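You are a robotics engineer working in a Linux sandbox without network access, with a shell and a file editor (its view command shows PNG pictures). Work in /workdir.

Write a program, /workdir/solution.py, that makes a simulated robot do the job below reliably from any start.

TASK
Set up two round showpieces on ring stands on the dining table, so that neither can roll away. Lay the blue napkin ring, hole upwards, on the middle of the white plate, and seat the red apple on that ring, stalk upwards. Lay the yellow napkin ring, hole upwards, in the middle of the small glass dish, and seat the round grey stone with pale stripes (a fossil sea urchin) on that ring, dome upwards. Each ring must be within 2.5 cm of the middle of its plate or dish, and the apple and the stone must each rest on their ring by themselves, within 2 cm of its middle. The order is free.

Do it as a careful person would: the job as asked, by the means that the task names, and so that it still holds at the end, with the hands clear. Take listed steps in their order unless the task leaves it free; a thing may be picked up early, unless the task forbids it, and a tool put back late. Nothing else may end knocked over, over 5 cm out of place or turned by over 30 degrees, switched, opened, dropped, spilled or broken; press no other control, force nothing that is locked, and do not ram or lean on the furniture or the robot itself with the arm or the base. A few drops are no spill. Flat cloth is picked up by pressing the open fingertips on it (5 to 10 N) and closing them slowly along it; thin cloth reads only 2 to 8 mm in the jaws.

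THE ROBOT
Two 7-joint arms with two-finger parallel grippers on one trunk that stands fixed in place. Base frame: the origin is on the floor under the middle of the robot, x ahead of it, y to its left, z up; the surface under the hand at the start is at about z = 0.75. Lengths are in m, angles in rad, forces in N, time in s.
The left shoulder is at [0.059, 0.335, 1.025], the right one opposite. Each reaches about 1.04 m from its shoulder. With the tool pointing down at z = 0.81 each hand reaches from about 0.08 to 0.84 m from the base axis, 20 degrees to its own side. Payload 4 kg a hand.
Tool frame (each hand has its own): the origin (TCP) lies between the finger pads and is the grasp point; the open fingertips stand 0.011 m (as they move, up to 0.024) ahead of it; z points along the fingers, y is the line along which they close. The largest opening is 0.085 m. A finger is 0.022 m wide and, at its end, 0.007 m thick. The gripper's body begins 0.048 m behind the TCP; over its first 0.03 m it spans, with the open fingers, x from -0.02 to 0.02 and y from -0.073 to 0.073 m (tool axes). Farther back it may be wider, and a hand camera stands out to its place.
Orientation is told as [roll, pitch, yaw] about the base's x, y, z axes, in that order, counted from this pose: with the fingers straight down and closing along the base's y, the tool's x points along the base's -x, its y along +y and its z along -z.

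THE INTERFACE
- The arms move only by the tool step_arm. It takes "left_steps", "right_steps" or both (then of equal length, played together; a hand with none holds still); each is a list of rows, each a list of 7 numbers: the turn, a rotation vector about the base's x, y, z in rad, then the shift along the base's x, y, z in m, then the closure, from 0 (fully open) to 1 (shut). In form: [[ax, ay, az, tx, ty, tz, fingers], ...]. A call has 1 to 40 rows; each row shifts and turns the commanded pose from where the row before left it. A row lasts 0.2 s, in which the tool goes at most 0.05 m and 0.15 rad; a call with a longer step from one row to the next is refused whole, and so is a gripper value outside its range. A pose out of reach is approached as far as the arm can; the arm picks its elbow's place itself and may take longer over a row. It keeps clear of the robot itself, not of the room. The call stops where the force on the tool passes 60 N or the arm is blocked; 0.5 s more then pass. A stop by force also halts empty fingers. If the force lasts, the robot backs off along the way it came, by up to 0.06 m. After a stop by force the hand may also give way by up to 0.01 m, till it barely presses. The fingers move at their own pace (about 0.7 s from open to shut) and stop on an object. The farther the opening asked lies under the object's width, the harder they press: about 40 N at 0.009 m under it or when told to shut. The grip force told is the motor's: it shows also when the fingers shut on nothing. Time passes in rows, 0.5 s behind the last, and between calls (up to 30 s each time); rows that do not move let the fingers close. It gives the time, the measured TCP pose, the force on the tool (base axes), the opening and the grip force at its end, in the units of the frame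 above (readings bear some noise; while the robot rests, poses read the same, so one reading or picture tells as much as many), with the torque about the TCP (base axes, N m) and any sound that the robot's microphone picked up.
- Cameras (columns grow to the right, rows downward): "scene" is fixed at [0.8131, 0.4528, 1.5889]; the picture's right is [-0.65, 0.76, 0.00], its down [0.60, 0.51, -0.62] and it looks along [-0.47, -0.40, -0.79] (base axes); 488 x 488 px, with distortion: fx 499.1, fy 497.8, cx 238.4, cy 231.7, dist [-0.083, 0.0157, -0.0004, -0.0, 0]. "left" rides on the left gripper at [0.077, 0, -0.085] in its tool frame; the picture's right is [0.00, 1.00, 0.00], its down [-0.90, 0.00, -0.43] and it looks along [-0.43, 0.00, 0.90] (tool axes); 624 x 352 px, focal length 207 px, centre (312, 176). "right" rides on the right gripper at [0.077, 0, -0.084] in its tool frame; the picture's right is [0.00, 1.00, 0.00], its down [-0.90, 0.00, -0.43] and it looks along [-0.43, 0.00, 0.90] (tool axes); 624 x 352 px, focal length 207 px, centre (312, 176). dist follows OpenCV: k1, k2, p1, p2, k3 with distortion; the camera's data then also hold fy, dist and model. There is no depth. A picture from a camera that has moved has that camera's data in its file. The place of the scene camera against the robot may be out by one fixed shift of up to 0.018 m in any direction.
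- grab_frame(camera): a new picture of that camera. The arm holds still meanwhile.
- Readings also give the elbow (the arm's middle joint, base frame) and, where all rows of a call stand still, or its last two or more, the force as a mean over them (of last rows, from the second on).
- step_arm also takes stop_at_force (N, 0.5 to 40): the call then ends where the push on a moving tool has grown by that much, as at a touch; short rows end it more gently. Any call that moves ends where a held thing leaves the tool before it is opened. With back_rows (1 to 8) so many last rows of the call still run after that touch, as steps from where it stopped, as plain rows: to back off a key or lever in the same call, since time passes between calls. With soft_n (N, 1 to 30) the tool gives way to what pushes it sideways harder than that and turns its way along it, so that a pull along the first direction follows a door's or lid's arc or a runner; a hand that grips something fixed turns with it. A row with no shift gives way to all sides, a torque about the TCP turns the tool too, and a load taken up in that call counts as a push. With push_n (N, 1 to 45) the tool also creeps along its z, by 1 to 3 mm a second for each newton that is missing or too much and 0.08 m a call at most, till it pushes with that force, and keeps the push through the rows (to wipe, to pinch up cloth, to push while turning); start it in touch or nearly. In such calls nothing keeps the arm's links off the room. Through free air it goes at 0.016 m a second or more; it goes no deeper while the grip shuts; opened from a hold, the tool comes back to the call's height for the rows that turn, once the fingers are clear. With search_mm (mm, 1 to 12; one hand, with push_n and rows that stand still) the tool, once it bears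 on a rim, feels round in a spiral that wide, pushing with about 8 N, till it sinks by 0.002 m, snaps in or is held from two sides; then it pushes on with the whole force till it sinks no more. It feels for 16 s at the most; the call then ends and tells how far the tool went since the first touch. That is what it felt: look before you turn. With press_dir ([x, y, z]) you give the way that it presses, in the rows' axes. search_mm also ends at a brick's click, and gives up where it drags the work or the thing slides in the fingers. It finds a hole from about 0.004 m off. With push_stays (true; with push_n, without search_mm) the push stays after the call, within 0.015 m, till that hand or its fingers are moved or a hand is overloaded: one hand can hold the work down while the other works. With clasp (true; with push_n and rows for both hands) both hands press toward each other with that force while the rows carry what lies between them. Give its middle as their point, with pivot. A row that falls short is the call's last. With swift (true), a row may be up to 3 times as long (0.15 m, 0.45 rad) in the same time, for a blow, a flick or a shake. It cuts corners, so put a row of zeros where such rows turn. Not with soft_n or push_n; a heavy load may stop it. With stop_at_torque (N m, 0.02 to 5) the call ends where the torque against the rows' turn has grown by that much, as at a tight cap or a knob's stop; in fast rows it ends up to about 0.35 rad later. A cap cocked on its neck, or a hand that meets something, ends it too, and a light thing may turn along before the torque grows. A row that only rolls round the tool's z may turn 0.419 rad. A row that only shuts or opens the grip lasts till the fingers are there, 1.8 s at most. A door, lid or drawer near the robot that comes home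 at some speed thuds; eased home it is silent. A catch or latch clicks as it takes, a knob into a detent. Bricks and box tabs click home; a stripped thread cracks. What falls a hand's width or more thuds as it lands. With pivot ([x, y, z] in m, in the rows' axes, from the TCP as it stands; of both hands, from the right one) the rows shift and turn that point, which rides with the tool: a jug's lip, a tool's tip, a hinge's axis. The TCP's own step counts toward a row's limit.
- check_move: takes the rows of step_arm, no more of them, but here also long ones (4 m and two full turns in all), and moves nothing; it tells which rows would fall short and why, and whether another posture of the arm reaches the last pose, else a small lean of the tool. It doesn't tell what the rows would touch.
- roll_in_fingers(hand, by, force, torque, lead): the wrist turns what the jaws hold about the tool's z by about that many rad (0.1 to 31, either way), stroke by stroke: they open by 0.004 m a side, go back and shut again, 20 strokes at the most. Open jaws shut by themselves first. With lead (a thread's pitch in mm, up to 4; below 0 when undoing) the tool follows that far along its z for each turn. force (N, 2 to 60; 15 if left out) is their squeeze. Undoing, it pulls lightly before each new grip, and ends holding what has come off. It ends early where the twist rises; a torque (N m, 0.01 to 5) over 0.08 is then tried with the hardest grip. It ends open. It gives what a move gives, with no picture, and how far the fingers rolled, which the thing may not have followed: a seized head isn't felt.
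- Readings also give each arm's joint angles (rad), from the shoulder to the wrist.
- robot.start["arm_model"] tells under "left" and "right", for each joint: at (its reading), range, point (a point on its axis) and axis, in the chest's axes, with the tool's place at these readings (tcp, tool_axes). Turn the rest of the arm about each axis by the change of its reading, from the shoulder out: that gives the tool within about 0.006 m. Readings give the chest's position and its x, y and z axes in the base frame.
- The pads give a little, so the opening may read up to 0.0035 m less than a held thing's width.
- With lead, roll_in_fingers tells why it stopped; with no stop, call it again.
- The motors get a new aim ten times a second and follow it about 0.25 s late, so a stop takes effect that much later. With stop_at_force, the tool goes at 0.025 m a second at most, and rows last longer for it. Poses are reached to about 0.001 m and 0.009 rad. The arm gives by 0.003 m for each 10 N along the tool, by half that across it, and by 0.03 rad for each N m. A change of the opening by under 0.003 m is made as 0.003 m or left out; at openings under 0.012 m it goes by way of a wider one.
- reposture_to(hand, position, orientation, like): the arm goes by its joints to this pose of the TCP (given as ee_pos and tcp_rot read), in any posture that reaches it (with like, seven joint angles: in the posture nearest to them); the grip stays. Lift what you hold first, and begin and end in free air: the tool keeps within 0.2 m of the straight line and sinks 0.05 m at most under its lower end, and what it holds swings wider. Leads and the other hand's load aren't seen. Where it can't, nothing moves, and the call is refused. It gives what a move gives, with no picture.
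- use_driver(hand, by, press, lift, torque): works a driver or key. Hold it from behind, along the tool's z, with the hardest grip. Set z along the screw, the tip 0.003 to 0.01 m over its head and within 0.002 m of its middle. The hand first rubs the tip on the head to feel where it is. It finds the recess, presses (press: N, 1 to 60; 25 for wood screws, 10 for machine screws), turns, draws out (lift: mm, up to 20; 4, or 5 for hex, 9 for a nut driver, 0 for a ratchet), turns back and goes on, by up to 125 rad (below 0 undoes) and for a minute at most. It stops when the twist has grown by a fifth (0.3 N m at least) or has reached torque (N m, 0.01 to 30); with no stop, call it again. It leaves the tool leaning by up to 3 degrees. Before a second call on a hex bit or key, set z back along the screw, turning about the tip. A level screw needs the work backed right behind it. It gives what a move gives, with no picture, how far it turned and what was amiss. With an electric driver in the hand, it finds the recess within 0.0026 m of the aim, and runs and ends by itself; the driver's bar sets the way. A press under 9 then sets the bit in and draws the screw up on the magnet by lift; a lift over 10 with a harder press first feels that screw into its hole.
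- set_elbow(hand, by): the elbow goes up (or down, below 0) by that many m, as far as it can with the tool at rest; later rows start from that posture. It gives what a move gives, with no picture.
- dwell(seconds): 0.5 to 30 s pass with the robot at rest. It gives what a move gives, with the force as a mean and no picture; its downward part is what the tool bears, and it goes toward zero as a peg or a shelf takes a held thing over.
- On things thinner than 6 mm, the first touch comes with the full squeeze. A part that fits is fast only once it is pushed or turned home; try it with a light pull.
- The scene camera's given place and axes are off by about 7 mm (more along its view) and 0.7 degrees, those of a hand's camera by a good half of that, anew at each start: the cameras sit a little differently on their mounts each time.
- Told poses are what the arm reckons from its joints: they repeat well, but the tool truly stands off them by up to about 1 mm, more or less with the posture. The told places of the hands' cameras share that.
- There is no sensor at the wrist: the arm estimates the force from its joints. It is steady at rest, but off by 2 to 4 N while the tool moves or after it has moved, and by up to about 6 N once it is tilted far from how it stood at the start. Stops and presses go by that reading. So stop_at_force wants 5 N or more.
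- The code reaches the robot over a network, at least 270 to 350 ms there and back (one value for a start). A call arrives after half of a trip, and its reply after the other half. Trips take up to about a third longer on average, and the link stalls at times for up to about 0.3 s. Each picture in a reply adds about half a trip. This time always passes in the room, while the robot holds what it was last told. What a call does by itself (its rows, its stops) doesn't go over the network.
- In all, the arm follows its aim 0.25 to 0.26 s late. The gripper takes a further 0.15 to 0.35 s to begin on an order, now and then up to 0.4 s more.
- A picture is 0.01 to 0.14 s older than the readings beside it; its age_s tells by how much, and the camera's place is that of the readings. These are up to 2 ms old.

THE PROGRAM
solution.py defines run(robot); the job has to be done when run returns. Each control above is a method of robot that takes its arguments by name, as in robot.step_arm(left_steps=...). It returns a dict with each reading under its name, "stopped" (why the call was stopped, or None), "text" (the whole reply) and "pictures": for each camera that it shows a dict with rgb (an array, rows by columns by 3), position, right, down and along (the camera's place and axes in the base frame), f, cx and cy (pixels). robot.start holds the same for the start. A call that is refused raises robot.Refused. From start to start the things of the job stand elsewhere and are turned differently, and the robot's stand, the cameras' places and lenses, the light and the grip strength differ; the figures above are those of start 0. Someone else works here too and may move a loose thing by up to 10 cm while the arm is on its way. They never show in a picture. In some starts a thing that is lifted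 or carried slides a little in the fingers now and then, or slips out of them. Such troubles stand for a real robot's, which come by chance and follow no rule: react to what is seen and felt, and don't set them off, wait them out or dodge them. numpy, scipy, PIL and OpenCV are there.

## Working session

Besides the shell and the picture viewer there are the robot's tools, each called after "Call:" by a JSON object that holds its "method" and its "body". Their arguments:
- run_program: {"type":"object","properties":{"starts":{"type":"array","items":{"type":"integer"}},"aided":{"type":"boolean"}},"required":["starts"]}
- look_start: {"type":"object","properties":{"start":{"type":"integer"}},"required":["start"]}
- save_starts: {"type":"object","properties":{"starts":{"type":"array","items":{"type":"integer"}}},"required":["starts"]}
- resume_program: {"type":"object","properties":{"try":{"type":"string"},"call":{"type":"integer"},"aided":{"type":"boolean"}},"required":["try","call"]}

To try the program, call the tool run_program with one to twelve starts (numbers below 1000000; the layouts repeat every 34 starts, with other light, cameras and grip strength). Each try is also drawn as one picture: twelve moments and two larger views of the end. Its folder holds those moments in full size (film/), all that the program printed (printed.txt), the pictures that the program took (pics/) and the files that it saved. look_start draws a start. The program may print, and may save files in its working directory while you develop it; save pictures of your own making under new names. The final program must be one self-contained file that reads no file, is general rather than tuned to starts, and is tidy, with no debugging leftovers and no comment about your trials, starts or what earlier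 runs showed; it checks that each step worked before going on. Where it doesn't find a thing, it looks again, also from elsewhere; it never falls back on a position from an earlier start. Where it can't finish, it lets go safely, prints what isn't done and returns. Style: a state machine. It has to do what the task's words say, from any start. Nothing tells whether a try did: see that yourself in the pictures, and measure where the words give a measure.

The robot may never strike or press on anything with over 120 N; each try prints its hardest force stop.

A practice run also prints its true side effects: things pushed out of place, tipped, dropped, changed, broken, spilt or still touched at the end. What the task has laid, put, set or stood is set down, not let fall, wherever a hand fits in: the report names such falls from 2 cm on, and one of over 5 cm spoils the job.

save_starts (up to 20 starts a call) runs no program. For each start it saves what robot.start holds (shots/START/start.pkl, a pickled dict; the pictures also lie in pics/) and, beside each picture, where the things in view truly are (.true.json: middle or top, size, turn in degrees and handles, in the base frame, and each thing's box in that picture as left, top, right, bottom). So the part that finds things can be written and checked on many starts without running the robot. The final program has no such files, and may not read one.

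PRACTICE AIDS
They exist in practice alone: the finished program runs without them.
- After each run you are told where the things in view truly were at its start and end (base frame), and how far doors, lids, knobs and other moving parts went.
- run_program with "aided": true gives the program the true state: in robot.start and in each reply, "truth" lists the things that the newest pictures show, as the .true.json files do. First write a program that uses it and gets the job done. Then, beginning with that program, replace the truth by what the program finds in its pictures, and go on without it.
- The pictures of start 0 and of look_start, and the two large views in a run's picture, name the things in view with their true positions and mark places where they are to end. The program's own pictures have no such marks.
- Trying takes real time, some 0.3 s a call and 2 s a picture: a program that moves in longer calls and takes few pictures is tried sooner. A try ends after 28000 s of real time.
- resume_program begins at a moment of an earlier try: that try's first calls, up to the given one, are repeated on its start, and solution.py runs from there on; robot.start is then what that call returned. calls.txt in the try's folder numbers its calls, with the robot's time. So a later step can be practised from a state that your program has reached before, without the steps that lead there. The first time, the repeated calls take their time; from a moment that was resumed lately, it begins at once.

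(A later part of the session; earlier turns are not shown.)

View /workdir/dev/m1.png

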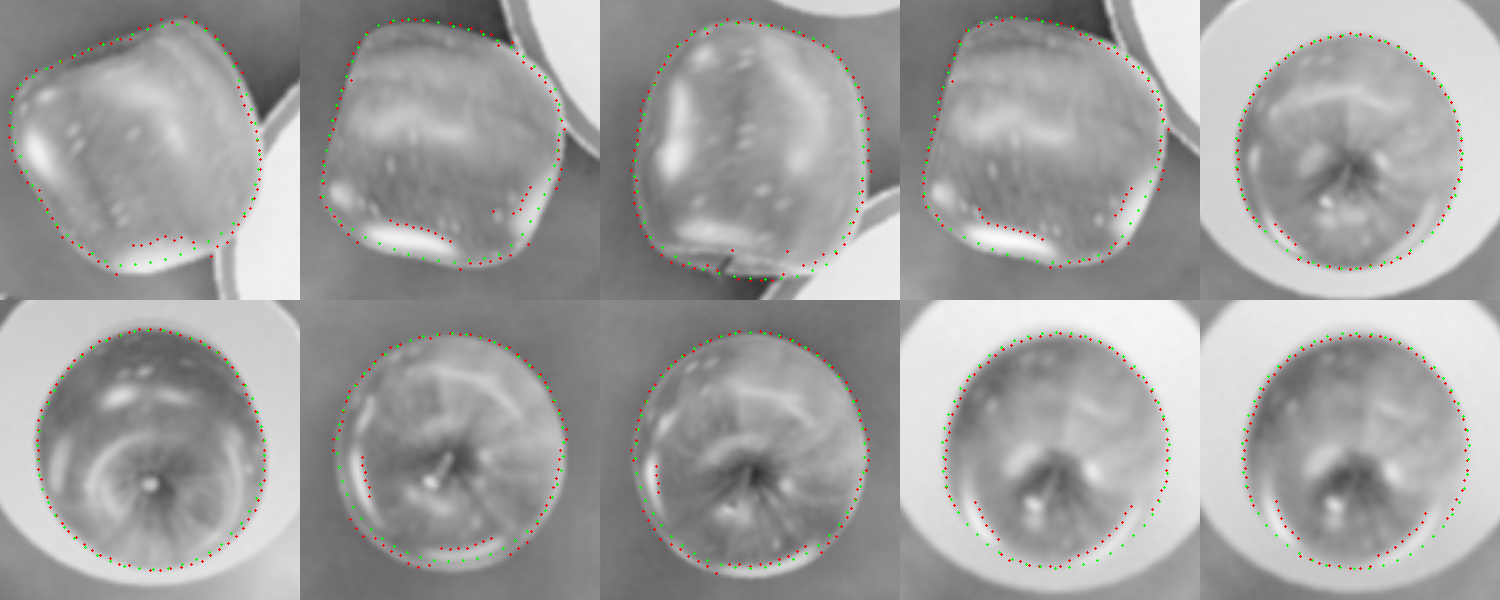

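```bash
cd /workdir && wc -l src/*.py && cat src/p1_vision.py
```

```text
  358 src/p1_vision.py
  176 src/p2_world.py
  184 src/p3_hand.py
  101 src/p4_plan.py
  317 src/p5_job.py
 1136 total
"""Seat an apple and a fossil sea urchin on napkin rings, on a plate and in a dish.

Every thing on the table is a solid of revolution that is found by fitting its
outline to a picture. A state machine picks the next errand from what was last
seen, carries it out with one hand, and looks again before it goes on.
"""
from collections import Counter
from dataclasses import dataclass, replace
from enum import Enum, auto

import cv2
import numpy as np
from scipy.spatial.transform import Rotation

UP = np.array([0.0, 0.0, 1.0])
TABLE = 0.75
AREA = np.array([[0.22, -0.70], [1.00, 0.70]])  # corners of the area that is searched
CELL = 0.002    # size of a pixel in a view from above


# ---------------------------------------------------------------- geometry

def mm(*values):
    return np.array(values, float) / 1000


def unit(v):
    return v / np.maximum(np.linalg.norm(v, axis=-1, keepdims=True), 1e-9)


def level(heading):
    return np.stack([np.cos(heading), np.sin(heading), np.zeros_like(heading)], -1)


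def turns(count):
    return np.linspace(0, 2 * np.pi, count, endpoint=False)


def lattice(*axes):
    return np.stack(np.meshgrid(*axes, indexing="ij"), -1).reshape(-1, len(axes))


def ramp(value, low, high):
    return np.clip((value - low) / (high - low), 0, 1)


def gap(a, b):
    """Distance between two points as seen from above."""
    return np.linalg.norm((a - b)[..., :2], axis=-1)


def tilt(axis):
    return np.arccos(np.clip(axis[..., 2], -1, 1))


def cone(axis, degrees, count):
    """Directions at these angles from an axis."""
    angles = np.radians(degrees)
    return lathe(np.column_stack([np.sin(angles), np.cos(angles)]), axis, count)


def lathe(profile, axis=UP, count=60):
    """Points of a (radius, height) profile turned about an axis."""
    first = unit(np.cross(axis, [0.6, 0.8, 0.01]))
    spokes = level(turns(count))[:, :2] @ np.array([first, np.cross(axis, first)])
    return (profile[:, :1, None] * spokes + profile[:, 1:, None] * axis).reshape(-1, 3)


# ---------------------------------------------------------------- the things

@dataclass(frozen=True, eq=False)
class Shape:
    """A solid of revolution, as (radius, height) pairs about its middle."""
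    kind: str
    colour: str
    body: np.ndarray
    circles: tuple = ()     # further edges that show from above
    waist: float = 0.0      # height at which it is gripped
    bite: float = 0.006     # how far the fingertips reach beyond the waist
    least: float = 0.52     # the score from which it counts as found

    @property
    def radius(self):
        return self.body[:, 0].max()

    @property
    def half_height(self):
        return -self.body[:, 1].min()


RING = mm((21.2, -13), (22.7, -9), (23.5, -3), (23.5, 3), (22.7, 9), (21.2, 13))
RING_HOLE = (mm((16.5, 13)),)
APPLE = mm((20, -32.5), (29.5, -28), (34.5, -17), (37, -4), (37, 4), (34.5, 17), (29, 28), (20, 32.5))
STONE = mm((16, -13.5), (20, -11), (21.2, -6), (20.1, 0), (17, 6), (11.5, 11), (4, 14))
STONE_DOME = mm((17.5, 4.5), (14.5, 8), (11, 11), (8, 12.5))
SHAPES = {
    "plate": Shape("vessel", "pale", mm((55, -11), (116, 9)), (mm((108, 8)),)),
    "dish": Shape("vessel", "pale", mm((28, -16), (60, 16))),
    "mug": Shape("vessel", "pale", mm((42, -50), (43, 50)), (mm((43, 50)),), least=0.44),
    "apple": Shape("piece", "red", APPLE, waist=0.0035, bite=0.012),
    "stone": Shape("piece", "striped", STONE, waist=-0.006),
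    "blue ring": Shape("ring", "blue", RING, RING_HOLE),
    "yellow ring": Shape("ring", "yellow", RING, RING_HOLE),
    "white ring": Shape("ring", "pale", RING, RING_HOLE),
}
# Inner surfaces, as (radius, height over the table) pairs.
BOWLS = {"plate": mm((55, 5), (80, 15), (116, 22)), "dish": mm((32, 4), (60, 32))}
HANDLE = mm((56, 32), (64, 32), (72, 30), (78, 20), (78, 5), (78, -10), (75, -24), (66, -30), (56, -30))
FRONT_TO_BACK = ("mug", "apple", "stone", "blue ring", "yellow ring", "white ring", "dish", "plate")
# What goes onto what. The apple has left the dish before the yellow ring is laid there.
GOALS = {"blue ring": "plate", "apple": "blue ring", "yellow ring": "dish", "stone": "yellow ring"}
UPRIGHT = 0.3           # a smaller tilt counts as none
CENTRED = 0.012         # a smaller offset counts as in the middle


@dataclass(frozen=True, eq=False)
class Sighting:
    centre: np.ndarray
    axis: np.ndarray
    score: float = 0.0
    distance: float = 0.0   # from the camera that saw it


# ---------------------------------------------------------------- pictures

def sample(image, pixels):
    """Values of an image at sub-pixel places; zero outside it."""
    where = np.asarray(pixels, np.float32).reshape(-1, pixels.shape[-2], 2)
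    values = cv2.remap(image, where, None, cv2.INTER_LINEAR)
    return values.reshape(pixels.shape[:-1] + image.shape[2:])


def slopes(tones):
    """Edge power in an image, as a vector at twice the edge normal's angle."""
    gx = cv2.Scharr(tones, cv2.CV_32F, 1, 0, scale=1 / 32)
    gy = cv2.Scharr(tones, cv2.CV_32F, 0, 1, scale=1 / 32)
    return cv2.merge([(gx * gx - gy * gy).sum(2), 2 * (gx * gy).sum(2)])


class View:
    """One picture with its camera, its edges and its colour classes."""

    def __init__(self, picture, position=None, axes=None):
        self.exact = position is not None   # the camera's place has been calibrated
        self.position = picture["position"] if position is None else position
        self.axes = self.told_axes(picture) if axes is None else axes
        self.lens = np.array([[picture["f"], 0, picture["cx"] - 0.5],
                              [0, picture.get("fy", picture["f"]), picture["cy"] - 0.5],
                              [0, 0, 1]])
        rgb = np.ascontiguousarray(picture["rgb"])
        if "dist" in picture:
            rgb = cv2.undistort(rgb, self.lens, np.array(picture["dist"], float))
        smooth = cv2.GaussianBlur(rgb.astype(np.float32), (0, 0), 0.7)

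        r, g, b = cv2.split(smooth)
        mean = (r + g + b) / 3 + 20
        self.shade = np.log(g + b + 20)
        self.redness = np.log(r + 10)
        self.colours = {
            "red": ramp((r - 2 * g + b) / mean, 0.35, 0.7),
            "yellow": ramp(1.5 * g - 0.5 * r - b, 25, 50),
            "blue": ramp((b - r) / mean, -0.15, 0.05),
            "pale": ramp(b, 70, 130),
            "striped": self.shade,
        }

        r, g, b = cv2.split(16 * np.sqrt(smooth))
        self.tones = cv2.merge([(r + g + b) / 3, 1.2 * (r - g), 0.7 * (r + g) - 1.4 * b])
        self.slopes = slopes(self.tones)

        self.clear = np.zeros(rgb.shape[:2], np.float32)    # 1 where nothing is in the way
        self.clear[2:-2, 2:-2] = 1

    @staticmethod
    def told_axes(picture):
        columns = np.column_stack([picture["right"], picture["down"], picture["along"]])
        return Rotation.from_matrix(columns).as_matrix()

    def project(self, points):
        q = (points - self.position) @ (self.axes @ self.lens.T)
        return np.clip(q[..., :2] / np.maximum(q[..., 2:], 1e-3), -1e4, 1e4)

    def edge(self, pixels, normals):
        """How well an edge with these normals shows at the pixels, from 0 to 1."""
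        u, v = normals.T
        found = sample(self.slopes, pixels)
        power = found[..., 0] * (u * u - v * v) + found[..., 1] * 2 * u * v
        strength = np.sqrt(np.maximum(power, 0))
        return strength / (strength + 10)

    def contour(self, offsets, centre, count):
        """Evenly spread points of a solid's outline, and their outward normals in the picture."""
        pixels = self.project(centre + offsets)
        hull = cv2.convexHull(pixels.astype(np.float32), returnPoints=False).ravel()
        hull = np.append(hull, hull[0])
        run = np.append(0, np.cumsum(np.linalg.norm(np.diff(pixels[hull], axis=0), axis=1)))
        stops = np.linspace(0, run[-1], count, endpoint=False)
        points = np.column_stack([np.interp(stops, run, part) for part in offsets[hull].T])
        pixels = self.project(centre + points)
        along = unit(np.roll(pixels, -1, 0) - np.roll(pixels, 1, 0))
        return points, along[:, ::-1] * [1, -1]

    def without(self, solids):
        """The mask of clear pixels with the outlines of these point sets taken out."""
        clear = self.clear.copy()
        for points in solids:
            if np.all((points - self.position) @ self.axes[:, 2] > 0.005):
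                hull = cv2.convexHull(np.round(self.project(points)).astype(np.int32))
                cv2.fillConvexPoly(clear, hull, 0)
                cv2.polylines(clear, [hull], True, 0, 3)
        return clear

    def even(self):
        """Which cells of the area show a surface without edges."""
        tones = cv2.GaussianBlur(self.from_above(self.tones, TABLE), (0, 0), 1)
        return (np.linalg.norm(slopes(tones), axis=2) < 30) & (self.from_above(self.clear, TABLE) > 0.5)

    def from_above(self, image, height):
        """The image laid on a level plane; columns run along x and rows along y."""
        corner = np.append(AREA[0], height) - self.position
        warp = self.lens @ self.axes.T @ np.column_stack([[CELL, 0, 0], [0, CELL, 0], corner])
        size = tuple(int(n) for n in (AREA[1] - AREA[0]) / CELL)
        return cv2.warpPerspective(image, warp, size, flags=cv2.INTER_LINEAR | cv2.WARP_INVERSE_MAP)


class Finder:
    """Looks for one thing in one view."""

    def __init__(self, view, name, clear):
        self.view, self.name, self.clear = view, name, clear
        self.shape = SHAPES[name]
        self.colour = view.colours[self.shape.colour]

    def showing(self, centre, axis=UP):
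        """The share of the thing's outline that is in plain view."""
        if (centre - self.view.position) @ self.view.axes[:, 2] < 0.05:
            return 0.0
        points, _ = self.view.contour(lathe(self.shape.body, axis), centre, 48)
        return sample(self.clear, self.view.project(centre + points)).mean()

    def mean(self, values, pixels):
        """The mean over the pixels in view; less where under half of them are."""
        weight = sample(self.clear, pixels)
        return (values * weight).sum(-1) / np.maximum(weight.sum(-1), 0.5 * weight.shape[-1])

    def scores(self, centres, axis):
        """How well the thing would explain the picture at each of these neighbouring places."""
        view, middle = self.view, centres.mean(0)
        edges = []
        for profile in (*self.shape.circles, self.shape.body):
            points, normals = view.contour(lathe(profile, axis), middle, 56)
            pixels = view.project(centres[:, None] + points)
            edges.append(self.mean(view.edge(pixels, normals), pixels))
        if self.shape.colour == "striped":
            look = self.stripes(centres, axis)
        else:
            size = view.lens[0, 0] * min(self.shape.radius, 0.035) / np.linalg.norm(middle - view.position)
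            step = normals * max(1.5, 0.12 * size)
            look = self.mean(sample(self.colour, pixels - step) - sample(self.colour, pixels + step), pixels)
        return np.sqrt(np.mean(edges, 0) * np.maximum(look, 0.01))

    def stripes(self, centres, axis):
        """How clearly five pale stripes run down from the top of a dome."""
        pixels = self.view.project(centres[:, None] + lathe(STONE_DOME, axis))
        shade = sample(self.view.shade, pixels).reshape(len(centres), len(STONE_DOME), -1)
        rise = shade - np.maximum(np.roll(shade, 4, -1), np.roll(shade, -4, -1))
        rise = np.tanh(rise / 0.15) * sample(self.clear, pixels).reshape(shade.shape)
        return rise.reshape(len(centres), len(STONE_DOME) * 5, -1).mean(1).max(-1)

    def fit(self, centre, axis, span, depth=0.0, pull=0.0):
        """The best place within `span` sideways and `depth` along the line of sight.

        With `pull`, a place loses that much score for each metre that it lies off the given one.
        """
        given, ray = centre, unit(centre - self.view.position)
        moves = np.array([[span, 0, 0], [0, span, 0], depth * ray])
        for count in (11, 5, 5):
            steps = np.linspace(-1, 1, count)
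            centres = centre + lattice(steps, steps, np.linspace(-1, 1, 5) if depth else [0]) @ moves
            scores = self.scores(centres, axis) - pull * np.linalg.norm(centres - given, axis=1)
            centre = centres[np.argmax(scores)]
            moves *= np.array([2 / (count - 1), 2 / (count - 1), 0.5])[:, None]
        return Sighting(centre, axis, scores.max(), np.linalg.norm(centre - self.view.position))

    def orient(self, seen):
        """The sighting with the axis that fits best; upright unless another is clearly better."""
        stalk = self.stalk(seen) if self.name == "apple" else None
        if stalk is not None:
            return self.fit(seen.centre, UP if tilt(stalk) < UPRIGHT else stalk, 0.004, 0.008)
        hub = 0.012 if self.shape.colour == "striped" else 0.0
        steps = np.linspace(-0.006, 0.006, 7)
        around = lattice(steps, steps, [0])
        upright = best = self.fit(seen.centre, UP, 0.006, 0.008)
        axes = cone(UP, [25, 50, 70, 90], 16)
        for spread in (10, 5):
            pivot = best.centre + hub * best.axis
            axis = max(axes, key=lambda axis: self.scores(pivot - hub * axis + around, axis).max())
            best = max(best, self.fit(pivot - hub * axis, axis, 0.006, 0.008), key=lambda s: s.score)
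            around, axes = around / 2, cone(best.axis, [spread], 8)
        if best.score < upright.score + 0.03 or tilt(best.axis) < UPRIGHT:
            return upright
        if self.name == "apple" and best.axis @ seen.axis < -0.5:   # its two ends look alike
            return replace(best, axis=-best.axis)
        return best

    def stalk(self, seen):
        """The way an apple's stalk points, if its wide hollow or its small calyx faces the camera."""
        facing = unit(self.view.position - seen.centre)
        axes = cone(facing, np.arange(0, 45, 3), 48)
        discs = lathe(mm((2.5, 0), (7, 0), (15, 0)), facing, 16)
        light = sample(self.view.redness, self.view.project(seen.centre + 0.022 * axes[:, None] + discs))
        core, hollow, skin = light.reshape(len(axes), 3, -1).transpose(1, 0, 2)
        dip = np.percentile(skin, 25, axis=1) - (core + hollow).mean(1) / 2
        best = np.argmax(dip)
        if dip[best] < 0.16:
            return None
        if axes[best] @ facing < np.cos(0.5):   # too slanted to tell the two ends apart
            return np.copysign(1, axes[best] @ seen.axis) * axes[best]
        return np.copysign(1, dip[best] + skin[best].mean() - hollow[best].mean() - 0.56) * axes[best]

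    def handle(self, centre):
        """How clearly a handle stands out from the mug near this place, on each side."""
        centre = self.fit(centre, UP, 0.005 if self.view.exact else 0.03).centre
        pixels = self.view.project(centre + lathe(HANDLE)).reshape(len(HANDLE), -1, 2)
        pale = sample(self.colour, pixels)
        rise = pale - np.maximum(np.roll(pale, 4, 1), np.roll(pale, -4, 1))
        return (rise * sample(self.view.without([centre + lathe(self.shape.body)]), pixels)).mean(0)

    def candidates(self):
        """Likely places: rims of pale things, the hub of the stripes, patches of a strong colour."""
        view, shape = self.view, self.shape
        rim, rise = shape.body[-1] if shape.colour in ("pale", "striped") else (shape.radius, 0.005)
        height = TABLE + shape.half_height + rise
        clear = view.from_above(self.clear, height)
        reach = int(shape.radius / CELL) + 8
        y, x = np.mgrid[-reach:reach + 1, -reach:reach + 1] * CELL
        radius, angle = np.hypot(x, y), np.arctan2(y, x)

        def match(layer, weight, wave=1):
            return cv2.filter2D(layer * clear, -1, weight * wave / weight.sum())

        if shape.colour == "pale":
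            found = slopes(view.from_above(view.tones, height))
            strength = np.sqrt(np.linalg.norm(found, axis=2, keepdims=True)) + 1e-3
            straight, slanted = cv2.split(found / (strength * (strength + 10)))
            band = np.exp(-((radius - rim) / 0.003) ** 2)
            response = match(straight, band, np.cos(2 * angle)) + match(slanted, band, np.sin(2 * angle))
        elif shape.colour == "striped":
            lines = cv2.morphologyEx(view.from_above(view.shade, height), cv2.MORPH_TOPHAT, np.ones((5, 5)))
            lines, band = ramp(lines, 0.03, 0.2), (radius > rim) & (radius < 0.75 * shape.radius)
            response = np.hypot(match(lines, band, np.cos(5 * angle)), match(lines, band, np.sin(5 * angle)))
        else:
            patch = view.from_above(self.colour, height)
            response = match(patch, radius < rim) - match(patch, radius > rim + 0.005)
        peaks = (response >= cv2.dilate(response, np.ones((11, 11)))) & (response > 0.03)
        rows, columns = np.nonzero(peaks)
        best = np.argsort(-response[rows, columns])[:12 if shape.colour == "striped" else 5]
        return [np.append(AREA[0] + CELL * np.array([columns[i], rows[i]]), height - rise) for i in best]
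```

```bash
cd /workdir && cat src/p2_world.py src/p3_hand.py
```

```text
# ---------------------------------------------------------------- the table

HANDLE_SIDES = lathe(mm((62, 0)))


class World:
    """What was last seen of each thing, and the room that this leaves."""

    def __init__(self):
        self.things = {}
        self.held = None
        self.handle = HANDLE_SIDES[::4]     # where the mug's handle may be, from the mug's middle
        self.spots = np.empty((0, 3))   # where a thing may be set aside

    def solid(self, name):
        seen = self.things[name]
        return seen.centre + lathe(SHAPES[name].body, seen.axis, 24)

    def standing(self, *kinds):
        return {name: seen for name, seen in self.things.items()
                if name != self.held and SHAPES[name].kind in kinds}

    def sits_on(self, name, other):
        """Whether this is a piece that is borne by that ring."""
        upper, lower = self.things[name], self.things[other]
        return (SHAPES[name].kind == "piece" and SHAPES[other].kind == "ring" and tilt(lower.axis) < UPRIGHT
                and gap(upper.centre, lower.centre) < 0.018
                and upper.centre[2] - lower.centre[2] > SHAPES[name].half_height)

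    def covered(self, ring):
        """Whether a piece sits on this ring."""
        return any(self.sits_on(piece, ring) for piece in self.standing("piece"))

    def placed(self, name):
        """Whether the thing stands upright in the middle of its base, and that base likewise."""
        if name not in GOALS:
            return name in self.things
        base = GOALS[name]
        return (name in self.things and name != self.held and self.placed(base)
                and tilt(self.things[name].axis) < UPRIGHT
                and gap(self.things[name].centre, self.things[base].centre) < CENTRED
                and (base in BOWLS or self.sits_on(name, base)))

    def blocker(self, name):
        """A thing of the job that sits on this one or takes up the place that it is to go to."""
        base = GOALS[name]
        for other in GOALS:
            if other not in self.things or other in (name, base):
                continue
            room = gap(self.things[other].centre, self.things[base].centre) - SHAPES[other].radius
            if self.sits_on(other, name) or room < SHAPES[name].radius + 0.005:
                return other
        return None

    def rest_height(self, name, centres, axis):
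        """How high the thing's middle is when it rests at each of these places."""
        body = lathe(SHAPES[name].body, axis, 16)
        ground = np.full((len(centres), len(body)), TABLE)
        for other, seen in self.standing("vessel", "ring").items():
            offset = gap(centres, seen.centre)
            if other in BOWLS and SHAPES[name].kind != "vessel":
                inside = offset < SHAPES[other].radius
                surface = TABLE + np.interp(gap(centres[inside, None] + body, seen.centre), *BOWLS[other].T)
                ground[inside] = np.maximum(ground[inside], surface)
            elif SHAPES[other].kind == "ring" and SHAPES[name].kind == "piece" and tilt(seen.axis) < UPRIGHT:
                over = offset < SHAPES[other].radius + 0.6 * SHAPES[name].radius
                ground[over] = self.solid(other)[:, 2].max()
        return (ground - body[:, 2]).max(1)

    def skyline(self, points, margin, skip=None):
        """The height of whatever stands within a margin of each point, as seen from above."""
        height = np.full(points.shape[:-1], TABLE)
        for name, seen in self.things.items():
            if name in (skip, self.held):
                continue
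            solid, offset = self.solid(name), gap(points, seen.centre) - margin
            over = offset < gap(solid, seen.centre).max()
            if name == "mug":
                over |= gap(points[..., None, :], seen.centre + self.handle).min(-1) < 0.022 + margin
            top = TABLE + np.interp(offset + 2 * margin, *BOWLS[name].T) if name in BOWLS else solid[:, 2].max()
            height = np.maximum(height, np.where(over, top, TABLE))
        return height

    def headroom(self, points, margin=0.012):
        """How far the points have to rise to clear everything by a margin."""
        return (self.skyline(points, margin) + margin - points[..., 2]).max()

    def observe(self, views, names, closely=None):
        """Check these things against new pictures; the tilt of one of them is judged anew."""
        for name in names:
            known = self.things.get(name)
            if name == self.held or (known and SHAPES[name].kind == "ring" and self.covered(name)):
                continue
            in_front = [other for other in (*FRONT_TO_BACK[:FRONT_TO_BACK.index(name)], self.held)
                        if other in self.things]
            finders = [Finder(view, name, view.without(map(self.solid, in_front))) for view in views]
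            seen = self.confirm(finders, known, name == closely) if known else self.search(finders)
            if seen:
                self.things[name] = seen
            else:
                self.things.pop(name, None)

    def confirm(self, finders, known, closely):
        """The sighting that holds now: the old one, a better one, one elsewhere, or None."""
        plain = [finder for finder in finders
                 if finder.view.exact and finder.showing(known.centre, known.axis) > 0.6]
        if not plain:
            return known
        seen = max((self.locate(finder, known, closely) for finder in plain), key=lambda s: s.score)
        if seen.score < 0.7:
            elsewhere = self.search(finders)
            if elsewhere and elsewhere.score > seen.score + 0.1:
                return elsewhere
        if seen.score < plain[0].shape.least - 0.12:
            return None
        moved = gap(seen.centre, known.centre) > 0.03 * seen.distance
        return seen if closely or moved or seen.distance < known.distance + 0.03 else known

    def search(self, finders):
        """The place in the whole area that the pictures agree on best, or None."""
        name, shape, found = finders[0].name, finders[0].shape, []
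        rivals = [(seen.centre, 0.75 * (shape.radius + SHAPES[other].radius))
                  for other, seen in self.standing(shape.kind).items() if other != name]
        for finder in finders:
            for centre in finder.candidates():
                seen = self.locate(finder, Sighting(centre, UP))
                if name in GOALS and 0.28 < seen.score < 0.7:
                    seen = self.locate(finder, seen, closely=True)
                if (seen.score > shape.least and finder.showing(seen.centre, seen.axis) > 0.5
                        and all(gap(seen.centre, rival) > room for rival, room in rivals)):
                    found.append(seen)

        def agreement(seen):
            return sum(finder.fit(seen.centre, seen.axis, 0.025).score for finder in finders
                       if finder.showing(seen.centre, seen.axis) > 0.4) - seen.distance

        return max(found, key=agreement, default=None)

    def locate(self, finder, guess, closely=False):
        """Fit near a guess; if the picture allows it, slide along the line of sight to where it rests."""
        seen = finder.fit(guess.centre, guess.axis, 0.01, 0.015)
        if closely:
            seen = finder.orient(seen)
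        ray = seen.centre - finder.view.position
        rises = TABLE + np.arange(0.01, 0.08, 0.0005) - seen.centre[2]
        centres = seen.centre + rises[:, None] * ray / ray[2]
        heights = self.rest_height(finder.name, centres, seen.axis)
        best = np.argmin(np.abs(heights - centres[:, 2]) + 0.2 * np.abs(rises))
        resting = finder.fit(np.append(centres[best, :2], heights[best]), seen.axis, 0.003)
        return seen if seen.score > resting.score + 0.12 and seen.distance < 0.25 else resting

    def find_handle(self, views):
        """Note on which side the mug's handle stands out; on every side, if it does not show."""
        if "mug" in self.things:
            signs = sum(Finder(view, "mug", view.clear).handle(self.things["mug"].centre) for view in views)
            self.handle = HANDLE_SIDES[[np.argmax(signs)]] if signs.max() > 0.4 else HANDLE_SIDES[::4]

    def map_spots(self, views):
        """Note the places among the things that lie well within the edges of the table."""
        even = np.any([view.even() for view in views if view.exact], 0)
        rows, columns = np.indices(even.shape)
        cells = np.dstack([AREA[0, 0] + CELL * columns, AREA[0, 1] + CELL * rows, np.full(even.shape, TABLE)])
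        among = np.zeros_like(even)
        for name, seen in self.things.items():
            offset = gap(cells, seen.centre)
            among |= offset < 0.2
            if name in GOALS:
                even |= offset < SHAPES[name].radius + 0.02
        room = CELL * cv2.distanceTransform(np.pad(even, 1).astype(np.uint8), cv2.DIST_L2, 5)[1:-1, 1:-1]
        self.spots = cells[among & (room > 0.075) & (rows % 20 == 0) & (columns % 20 == 0)]

    def free_spots(self, name):
        """The noted places that have room for this thing now."""
        return self.spots[self.skyline(self.spots, SHAPES[name].radius + 0.04, name) <= TABLE]


# ---------------------------------------------------------------- the hands

OPEN = 0.085
TRAVEL = 0.895      # height of the TCP at which an empty hand clears all that stands on the table
WRIST = 0.31        # from the TCP back to the wrist
WRIST_RANGE = (0.275, 0.713)    # from the shoulder
MIRROR = np.array([1, -1, 1])
# Edges of an open finger that its own camera sees, in the tool frame.
FINGER_EDGES = mm(((11, 50, -25), (11, 50, 7)), ((11, 44.1, -25), (11, 44.1, 7)),
                  ((11, 45, -27), (11, 49, -27)), ((11, 45, 8.5), (11, 49, 8.5)),
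                  ((-11, 43, -22), (-11, 43, 6)), ((-9, 43, 10), (9, 43, 10)),
                  ((11, 36.7, -41), (11, 26.7, -53)), ((11, 7, -49.5), (11, 14, -49.5)))
# The gripper's body, its camera and the wrist, in the tool frame.
HOUSING = np.vstack([lathe(mm((42, -80), (42, -115), (46, -150), (47, -200), (47, -250)), UP, 12),
                     lattice(mm(-60), mm(-20, 20), mm(-85, -130)),
                     lattice(mm(70, 92, 115), mm(-25, 25), mm(-85, -135)),
                     lattice(mm(60, 100), mm(-47, 47), mm(-145, -185))])


class Trouble(Exception):
    """A step did not work out."""


@dataclass(frozen=True, eq=False)
class Pose:
    """Fingers down and leaning towards the heading, with the camera on that side."""
    position: np.ndarray
    heading: float
    lean: float

    @property
    def axes(self):
        ahead, lean = level(self.heading), np.asarray(self.lean)[..., None]
        x = np.cos(lean) * ahead + np.sin(lean) * UP
        z = np.sin(lean) * ahead - np.cos(lean) * UP
        return np.stack([x, np.cross(z, x), z], -1)

    def carried(self, points):
        """Points of the tool frame in the base frame."""
        return self.position[..., None, :] + points @ np.swapaxes(self.axes, -1, -2)

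    def shifted(self, shift):
        return replace(self, position=self.position + shift)

    def at_height(self, z):
        return self.shifted((z - self.position[2]) * UP)

    def way_to(self, other, count):
        return [Pose(*(a + (b - a) * share for a, b in zip(vars(self).values(), vars(other).values())))
                for share in np.linspace(0, 1, count + 1)[1:]]


def fingertip(width):
    """How far the fingertips stand ahead of the TCP at an opening."""
    return np.interp(width, mm(16, 42.5, 60, 77, 85), mm(24.1, 22.2, 19.1, 14.3, 11))


def finger_parts(width):
    """Convex point sets of the pads, their links and the palm, in the tool frame."""
    inner, tip = width / 2, fingertip(width)
    pad = lattice(mm(-11, 0, 11), inner + mm(0, 7.5), tip + mm(0, -19, -38))
    knuckle = lattice(mm(-12, 12), inner + mm(2, 18), tip + mm(-38, -48))
    root = lattice(mm(-18, 18), [0.018, inner + 0.031], mm(-62, -75))
    palm = lattice(mm(-12, 12), mm(-30, 0, 30), mm(-49, -70))
    link = np.vstack([knuckle, root])
    return [pad, pad * MIRROR, link, link * MIRROR, palm]


def hand_points(width):
    return np.vstack([*finger_parts(width), HOUSING])


def camera_shift(views):
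    """How far a hand's camera sits off its told place, from views of its open fingers."""
    edges = np.concatenate([FINGER_EDGES, FINGER_EDGES * MIRROR])
    lines = [np.linspace(a, b, max(4, int(np.linalg.norm(b - a) / 0.003))) for a, b in edges]
    points = np.vstack(lines)
    tangents = np.vstack([np.gradient(line, axis=0) for line in lines])
    shift, span = np.zeros(3), mm(12, 12, 20)
    for count in (21, 9, 9):
        shifts = shift + lattice(*[np.linspace(-1, 1, count)] * 3) * span
        score = 0
        for view in views:
            along = unit(view.project(points + tangents) - view.project(points))
            pixels = view.project(points - (shifts @ view.axes.T)[:, None])
            score = score + view.edge(pixels, along[:, ::-1] * [1, -1]).mean(1)
        shift, span = shifts[np.argmax(score)], span * 3 / (count - 1)
    return views[0].axes @ shift


class Hand:
    """One arm with its gripper and its camera."""

    def __init__(self, robot, name):
        self.robot, self.name = robot, name
        model = robot.start["arm_model"][name]
        self.shoulder = np.add(robot.start["chest position"], model["point"][1])
        self.side = np.sign(self.shoulder[1])
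        self.home = Pose(np.array([0.55, 0.28 * self.side, 1.0]), 0.0, np.radians(25))
        self.aside = Pose(np.array([0.45, 0.50 * self.side, 1.05]), 0.4 * self.side, np.radians(15))
        self.opening = OPEN
        self.gripping = False
        # The hand starts half a turn from heading 0, on the side that its last joint stands on.
        self.read(robot.start, np.pi * np.sign(model["at"][6] * model["axis"][6][2]))
        picture = robot.start["pictures"][name]
        self.camera_place = self.axes.T @ (picture["position"] - self.pose.position)
        self.camera_axes = self.axes.T @ View.told_axes(picture)

    def read(self, reply, rough_heading):
        turn = Rotation.from_euler("xyz", reply[f"{self.name}_tcp_rot"])
        self.axes = turn.as_matrix() @ np.diag([-1, 1, -1])
        heading = np.arctan2(self.axes[0, 1], -self.axes[1, 1])
        heading += 2 * np.pi * np.round((rough_heading - heading) / (2 * np.pi))
        self.pose = Pose(np.array(reply[f"{self.name}_ee_pos"]), heading, np.arcsin(self.axes[2, 0]))
        self.width = reply[f"{self.name}_gripper_width"]
        self.squeeze = reply[f"{self.name}_gripper_force"]

    def picture(self):
        return self.robot.grab_frame(camera=self.name)["pictures"][self.name]

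    def calibrate(self):
        pictures = self.robot.start["pictures"][self.name], self.picture()
        self.camera_place += camera_shift([View(p, self.camera_place, self.camera_axes) for p in pictures])

    def view(self):
        position = self.pose.position
        view = View(self.picture(), position + self.axes @ self.camera_place, self.axes @ self.camera_axes)
        view.clear = view.without(position + part @ self.axes.T for part in finger_parts(self.width))
        return view

    def rows(self, poses):
        """Rows that lead from where the hand stands through these poses."""
        closure = float(np.clip(1 - self.opening / OPEN, 0, 1))
        rows, position, axes = [], self.pose.position, self.axes
        for pose in poses:
            turn = Rotation.from_matrix(pose.axes @ axes.T).as_rotvec()
            rows.append([*turn.tolist(), *(pose.position - position).tolist(), closure])
            position, axes = pose.position, pose.axes
        return rows

    def can_pass(self, *poses):
        way = [step for a, b in zip((self.pose, *poses), poses) for step in a.way_to(b, 4)]
        return "would fall short" not in self.robot.check_move(**{f"{self.name}_steps": self.rows(way)})["text"]

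    def step(self, poses, **options):
        """Run through the poses in one call; tell whether it was stopped."""
        reply = self.robot.step_arm(**{f"{self.name}_steps": self.rows(poses)}, **options)
        self.read(reply, (self.pose.heading + poses[-1].heading) / 2)
        if self.gripping and self.squeeze < 5:
            self.gripping = False
            raise Trouble("nothing is left between the fingers")
        return reply["stopped"] is not None

    def reach(self, target, stride, **options):
        """Go straight to a pose; tell whether it was stopped on the way."""
        turn = np.hypot(target.heading - self.pose.heading, target.lean - self.pose.lean)
        count = int(max(np.linalg.norm(target.position - self.pose.position) / stride, turn / 0.12)) + 1
        way = self.pose.way_to(target, count)
        return any(self.step(way[first:first + 40], **options) for first in range(0, count, 40))

    def move(self, target, stride=0.03, **options):
        for _ in range(2):
            stopped = self.reach(target, stride, **options)
            if np.linalg.norm(target.position - self.pose.position) < 0.004:
                return
            if stopped:
                break
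        raise Trouble(f"the {self.name} hand did not get through")

    def rise(self, height=TRAVEL):
        if self.pose.position[2] < height - 0.004:
            self.move(self.pose.at_height(height), 0.02)

    def park(self, pose):
        if np.linalg.norm(self.pose.position - pose.position) > 0.01:
            self.rise()
            self.opening = OPEN
            self.move(pose)

    def set_fingers(self, opening):
        self.opening, self.gripping = opening, False
        self.step([self.pose])
```

```bash
cd /workdir && cat src/p4_plan.py
```

```text
# ---------------------------------------------------------------- planning

TURNS = np.radians(np.arange(-120, 121, 12))    # headings, from the shoulder's bearing
LEANS = np.radians(np.arange(-35, 56, 5))
MAX_CROSSING = 0.22     # how far a hand may go to the other hand's side


def wide(name):
    """The opening with which the fingers pass round a thing."""
    return min(OPEN, 2 * SHAPES[name].radius + 0.016)


def grip_position(world, name, seen, pose):
    """Where the TCP has to be, as the tool is turned in `pose`, to grip a thing by its waist."""
    shape, axes = SHAPES[name], pose.axes
    width = 2 * shape.radius
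    position = seen.centre + shape.waist * seen.axis - (fingertip(width) - shape.bite) * axes[..., 2]
    # Over a low waist the pads must stay off the ground, and so grip with their lowest corner.
    lowest = replace(pose, position=position).carried(finger_parts(width)[0])[..., 2].min(-1)
    ground = seen.centre[2] + lathe(shape.body, seen.axis)[:, 2].min()
    lift = np.maximum(ground + 0.002 - lowest, 0)[..., None]
    return position + lift * (UP + np.tan(pose.lean)[..., None] * level(pose.heading))


class Stances:
    """All the ways in which a hand could stand at a thing, and what speaks against each."""

    def __init__(self, world, hand, name, seen):
        bearing = np.arctan2(*(seen.centre - hand.shoulder)[1::-1])
        self.all = Pose(None, *np.meshgrid(bearing + TURNS, LEANS, indexing="ij"))
        self.all = replace(self.all, position=grip_position(world, name, seen, self.all))
        crossing = max(0, -hand.side * seen.centre[1])
        self.cost = 0.6 * TURNS[:, None] ** 2 + 2 * (LEANS - np.radians(12)) ** 2
        self.cost += 3 * crossing if crossing < MAX_CROSSING else np.inf

        wrist = self.all.position - WRIST * self.all.axes[..., 2] - hand.shoulder
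        for rise in (0, TRAVEL - self.all.position[..., 2:]):
            stretch = np.linalg.norm(wrist + rise * UP, axis=-1)
            self.cost += 0.3 * ramp(stretch, WRIST_RANGE[1] - 0.02, WRIST_RANGE[1])
            self.cost[(stretch < WRIST_RANGE[0]) | (stretch > WRIST_RANGE[1])] = np.inf

        points = self.all.carried(hand_points(wide(name)))
        for margin, weight in ((0.001, 30), (0.006, 4), (0.014, 1.5)):
            skyline = world.skyline(points, margin, name)
            depth = np.where(skyline > TABLE, skyline + margin / 2, TABLE) - points[..., 2]
            self.cost += weight * np.sqrt(ramp(depth, 0, 0.01).sum(-1))

    def pose(self, turn, lean):
        return Pose(*(values[turn, lean] for values in vars(self.all).values()))


@dataclass(eq=False)
class Errand:
    """One thing to be picked up and set down, on its base or else on a spot of the table."""
    name: str
    base: str
    spot: np.ndarray
    hand: Hand
    pick: Pose
    place: Pose
    offset: np.ndarray = None   # the thing's middle and axis in the tool frame, once it is held
    axis: np.ndarray = None
    passes: int = 0


def standing_at(world, name, spot, axis=UP):
    return Sighting(np.append(spot[:2], world.rest_height(name, spot[None], axis)), axis)


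def tilt_cost(name, axes_in_tool, on_base):
    """What speaks against setting a held thing down at each lean, for the tilt that it then has."""
    ups = Pose(None, np.zeros_like(LEANS), LEANS).axes[:, 2]
    cosine = axes_in_tool @ ups.T
    left = np.arccos(np.clip(np.abs(cosine) if SHAPES[name].kind == "ring" else cosine, -1, 1))
    return np.where(left < 0.2, 40 * left ** 2, np.inf) if on_base else 20 * left


def errands(world, hands, name, base):
    """Ways to bring a thing onto its base, or else onto a free spot; the best come first."""
    seen, choices = world.things[name], []
    goal = world.things.get(GOALS[name], seen).centre
    if base:
        spots = {0: goal}
    else:
        spots = {2 * gap(spot, seen.centre) + 4 * gap(spot, goal) + 1e-6 * i: spot
                 for i, spot in enumerate(world.free_spots(name))}
    for hand in hands:
        picks = Stances(world, hand, name, seen)
        axes_in_tool = seen.axis @ picks.all.axes
        pick_cost = picks.cost + 30 * axes_in_tool[..., 1] ** 2 + 2 * gap(hand.pose.position, seen.centre)
        tilts = tilt_cost(name, axes_in_tool, base is not None)
        for detour in sorted(spots)[:16]:
            places = Stances(world, hand, name, standing_at(world, name, spots[detour]))
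            cost = pick_cost[..., None] + tilts + places.cost.min(0) + detour
            for turn, lean, last in zip(*np.unravel_index(np.argsort(cost, axis=None)[:12], cost.shape)):
                place = places.pose(np.argmin(places.cost[:, last]), last)
                errand = Errand(name, base, spots[detour], hand, picks.pose(turn, lean), place)
                choices.append((cost[turn, lean, last], errand))
    return [errand for cost, errand in sorted(choices, key=lambda choice: choice[0])[:30] if cost < np.inf]
```

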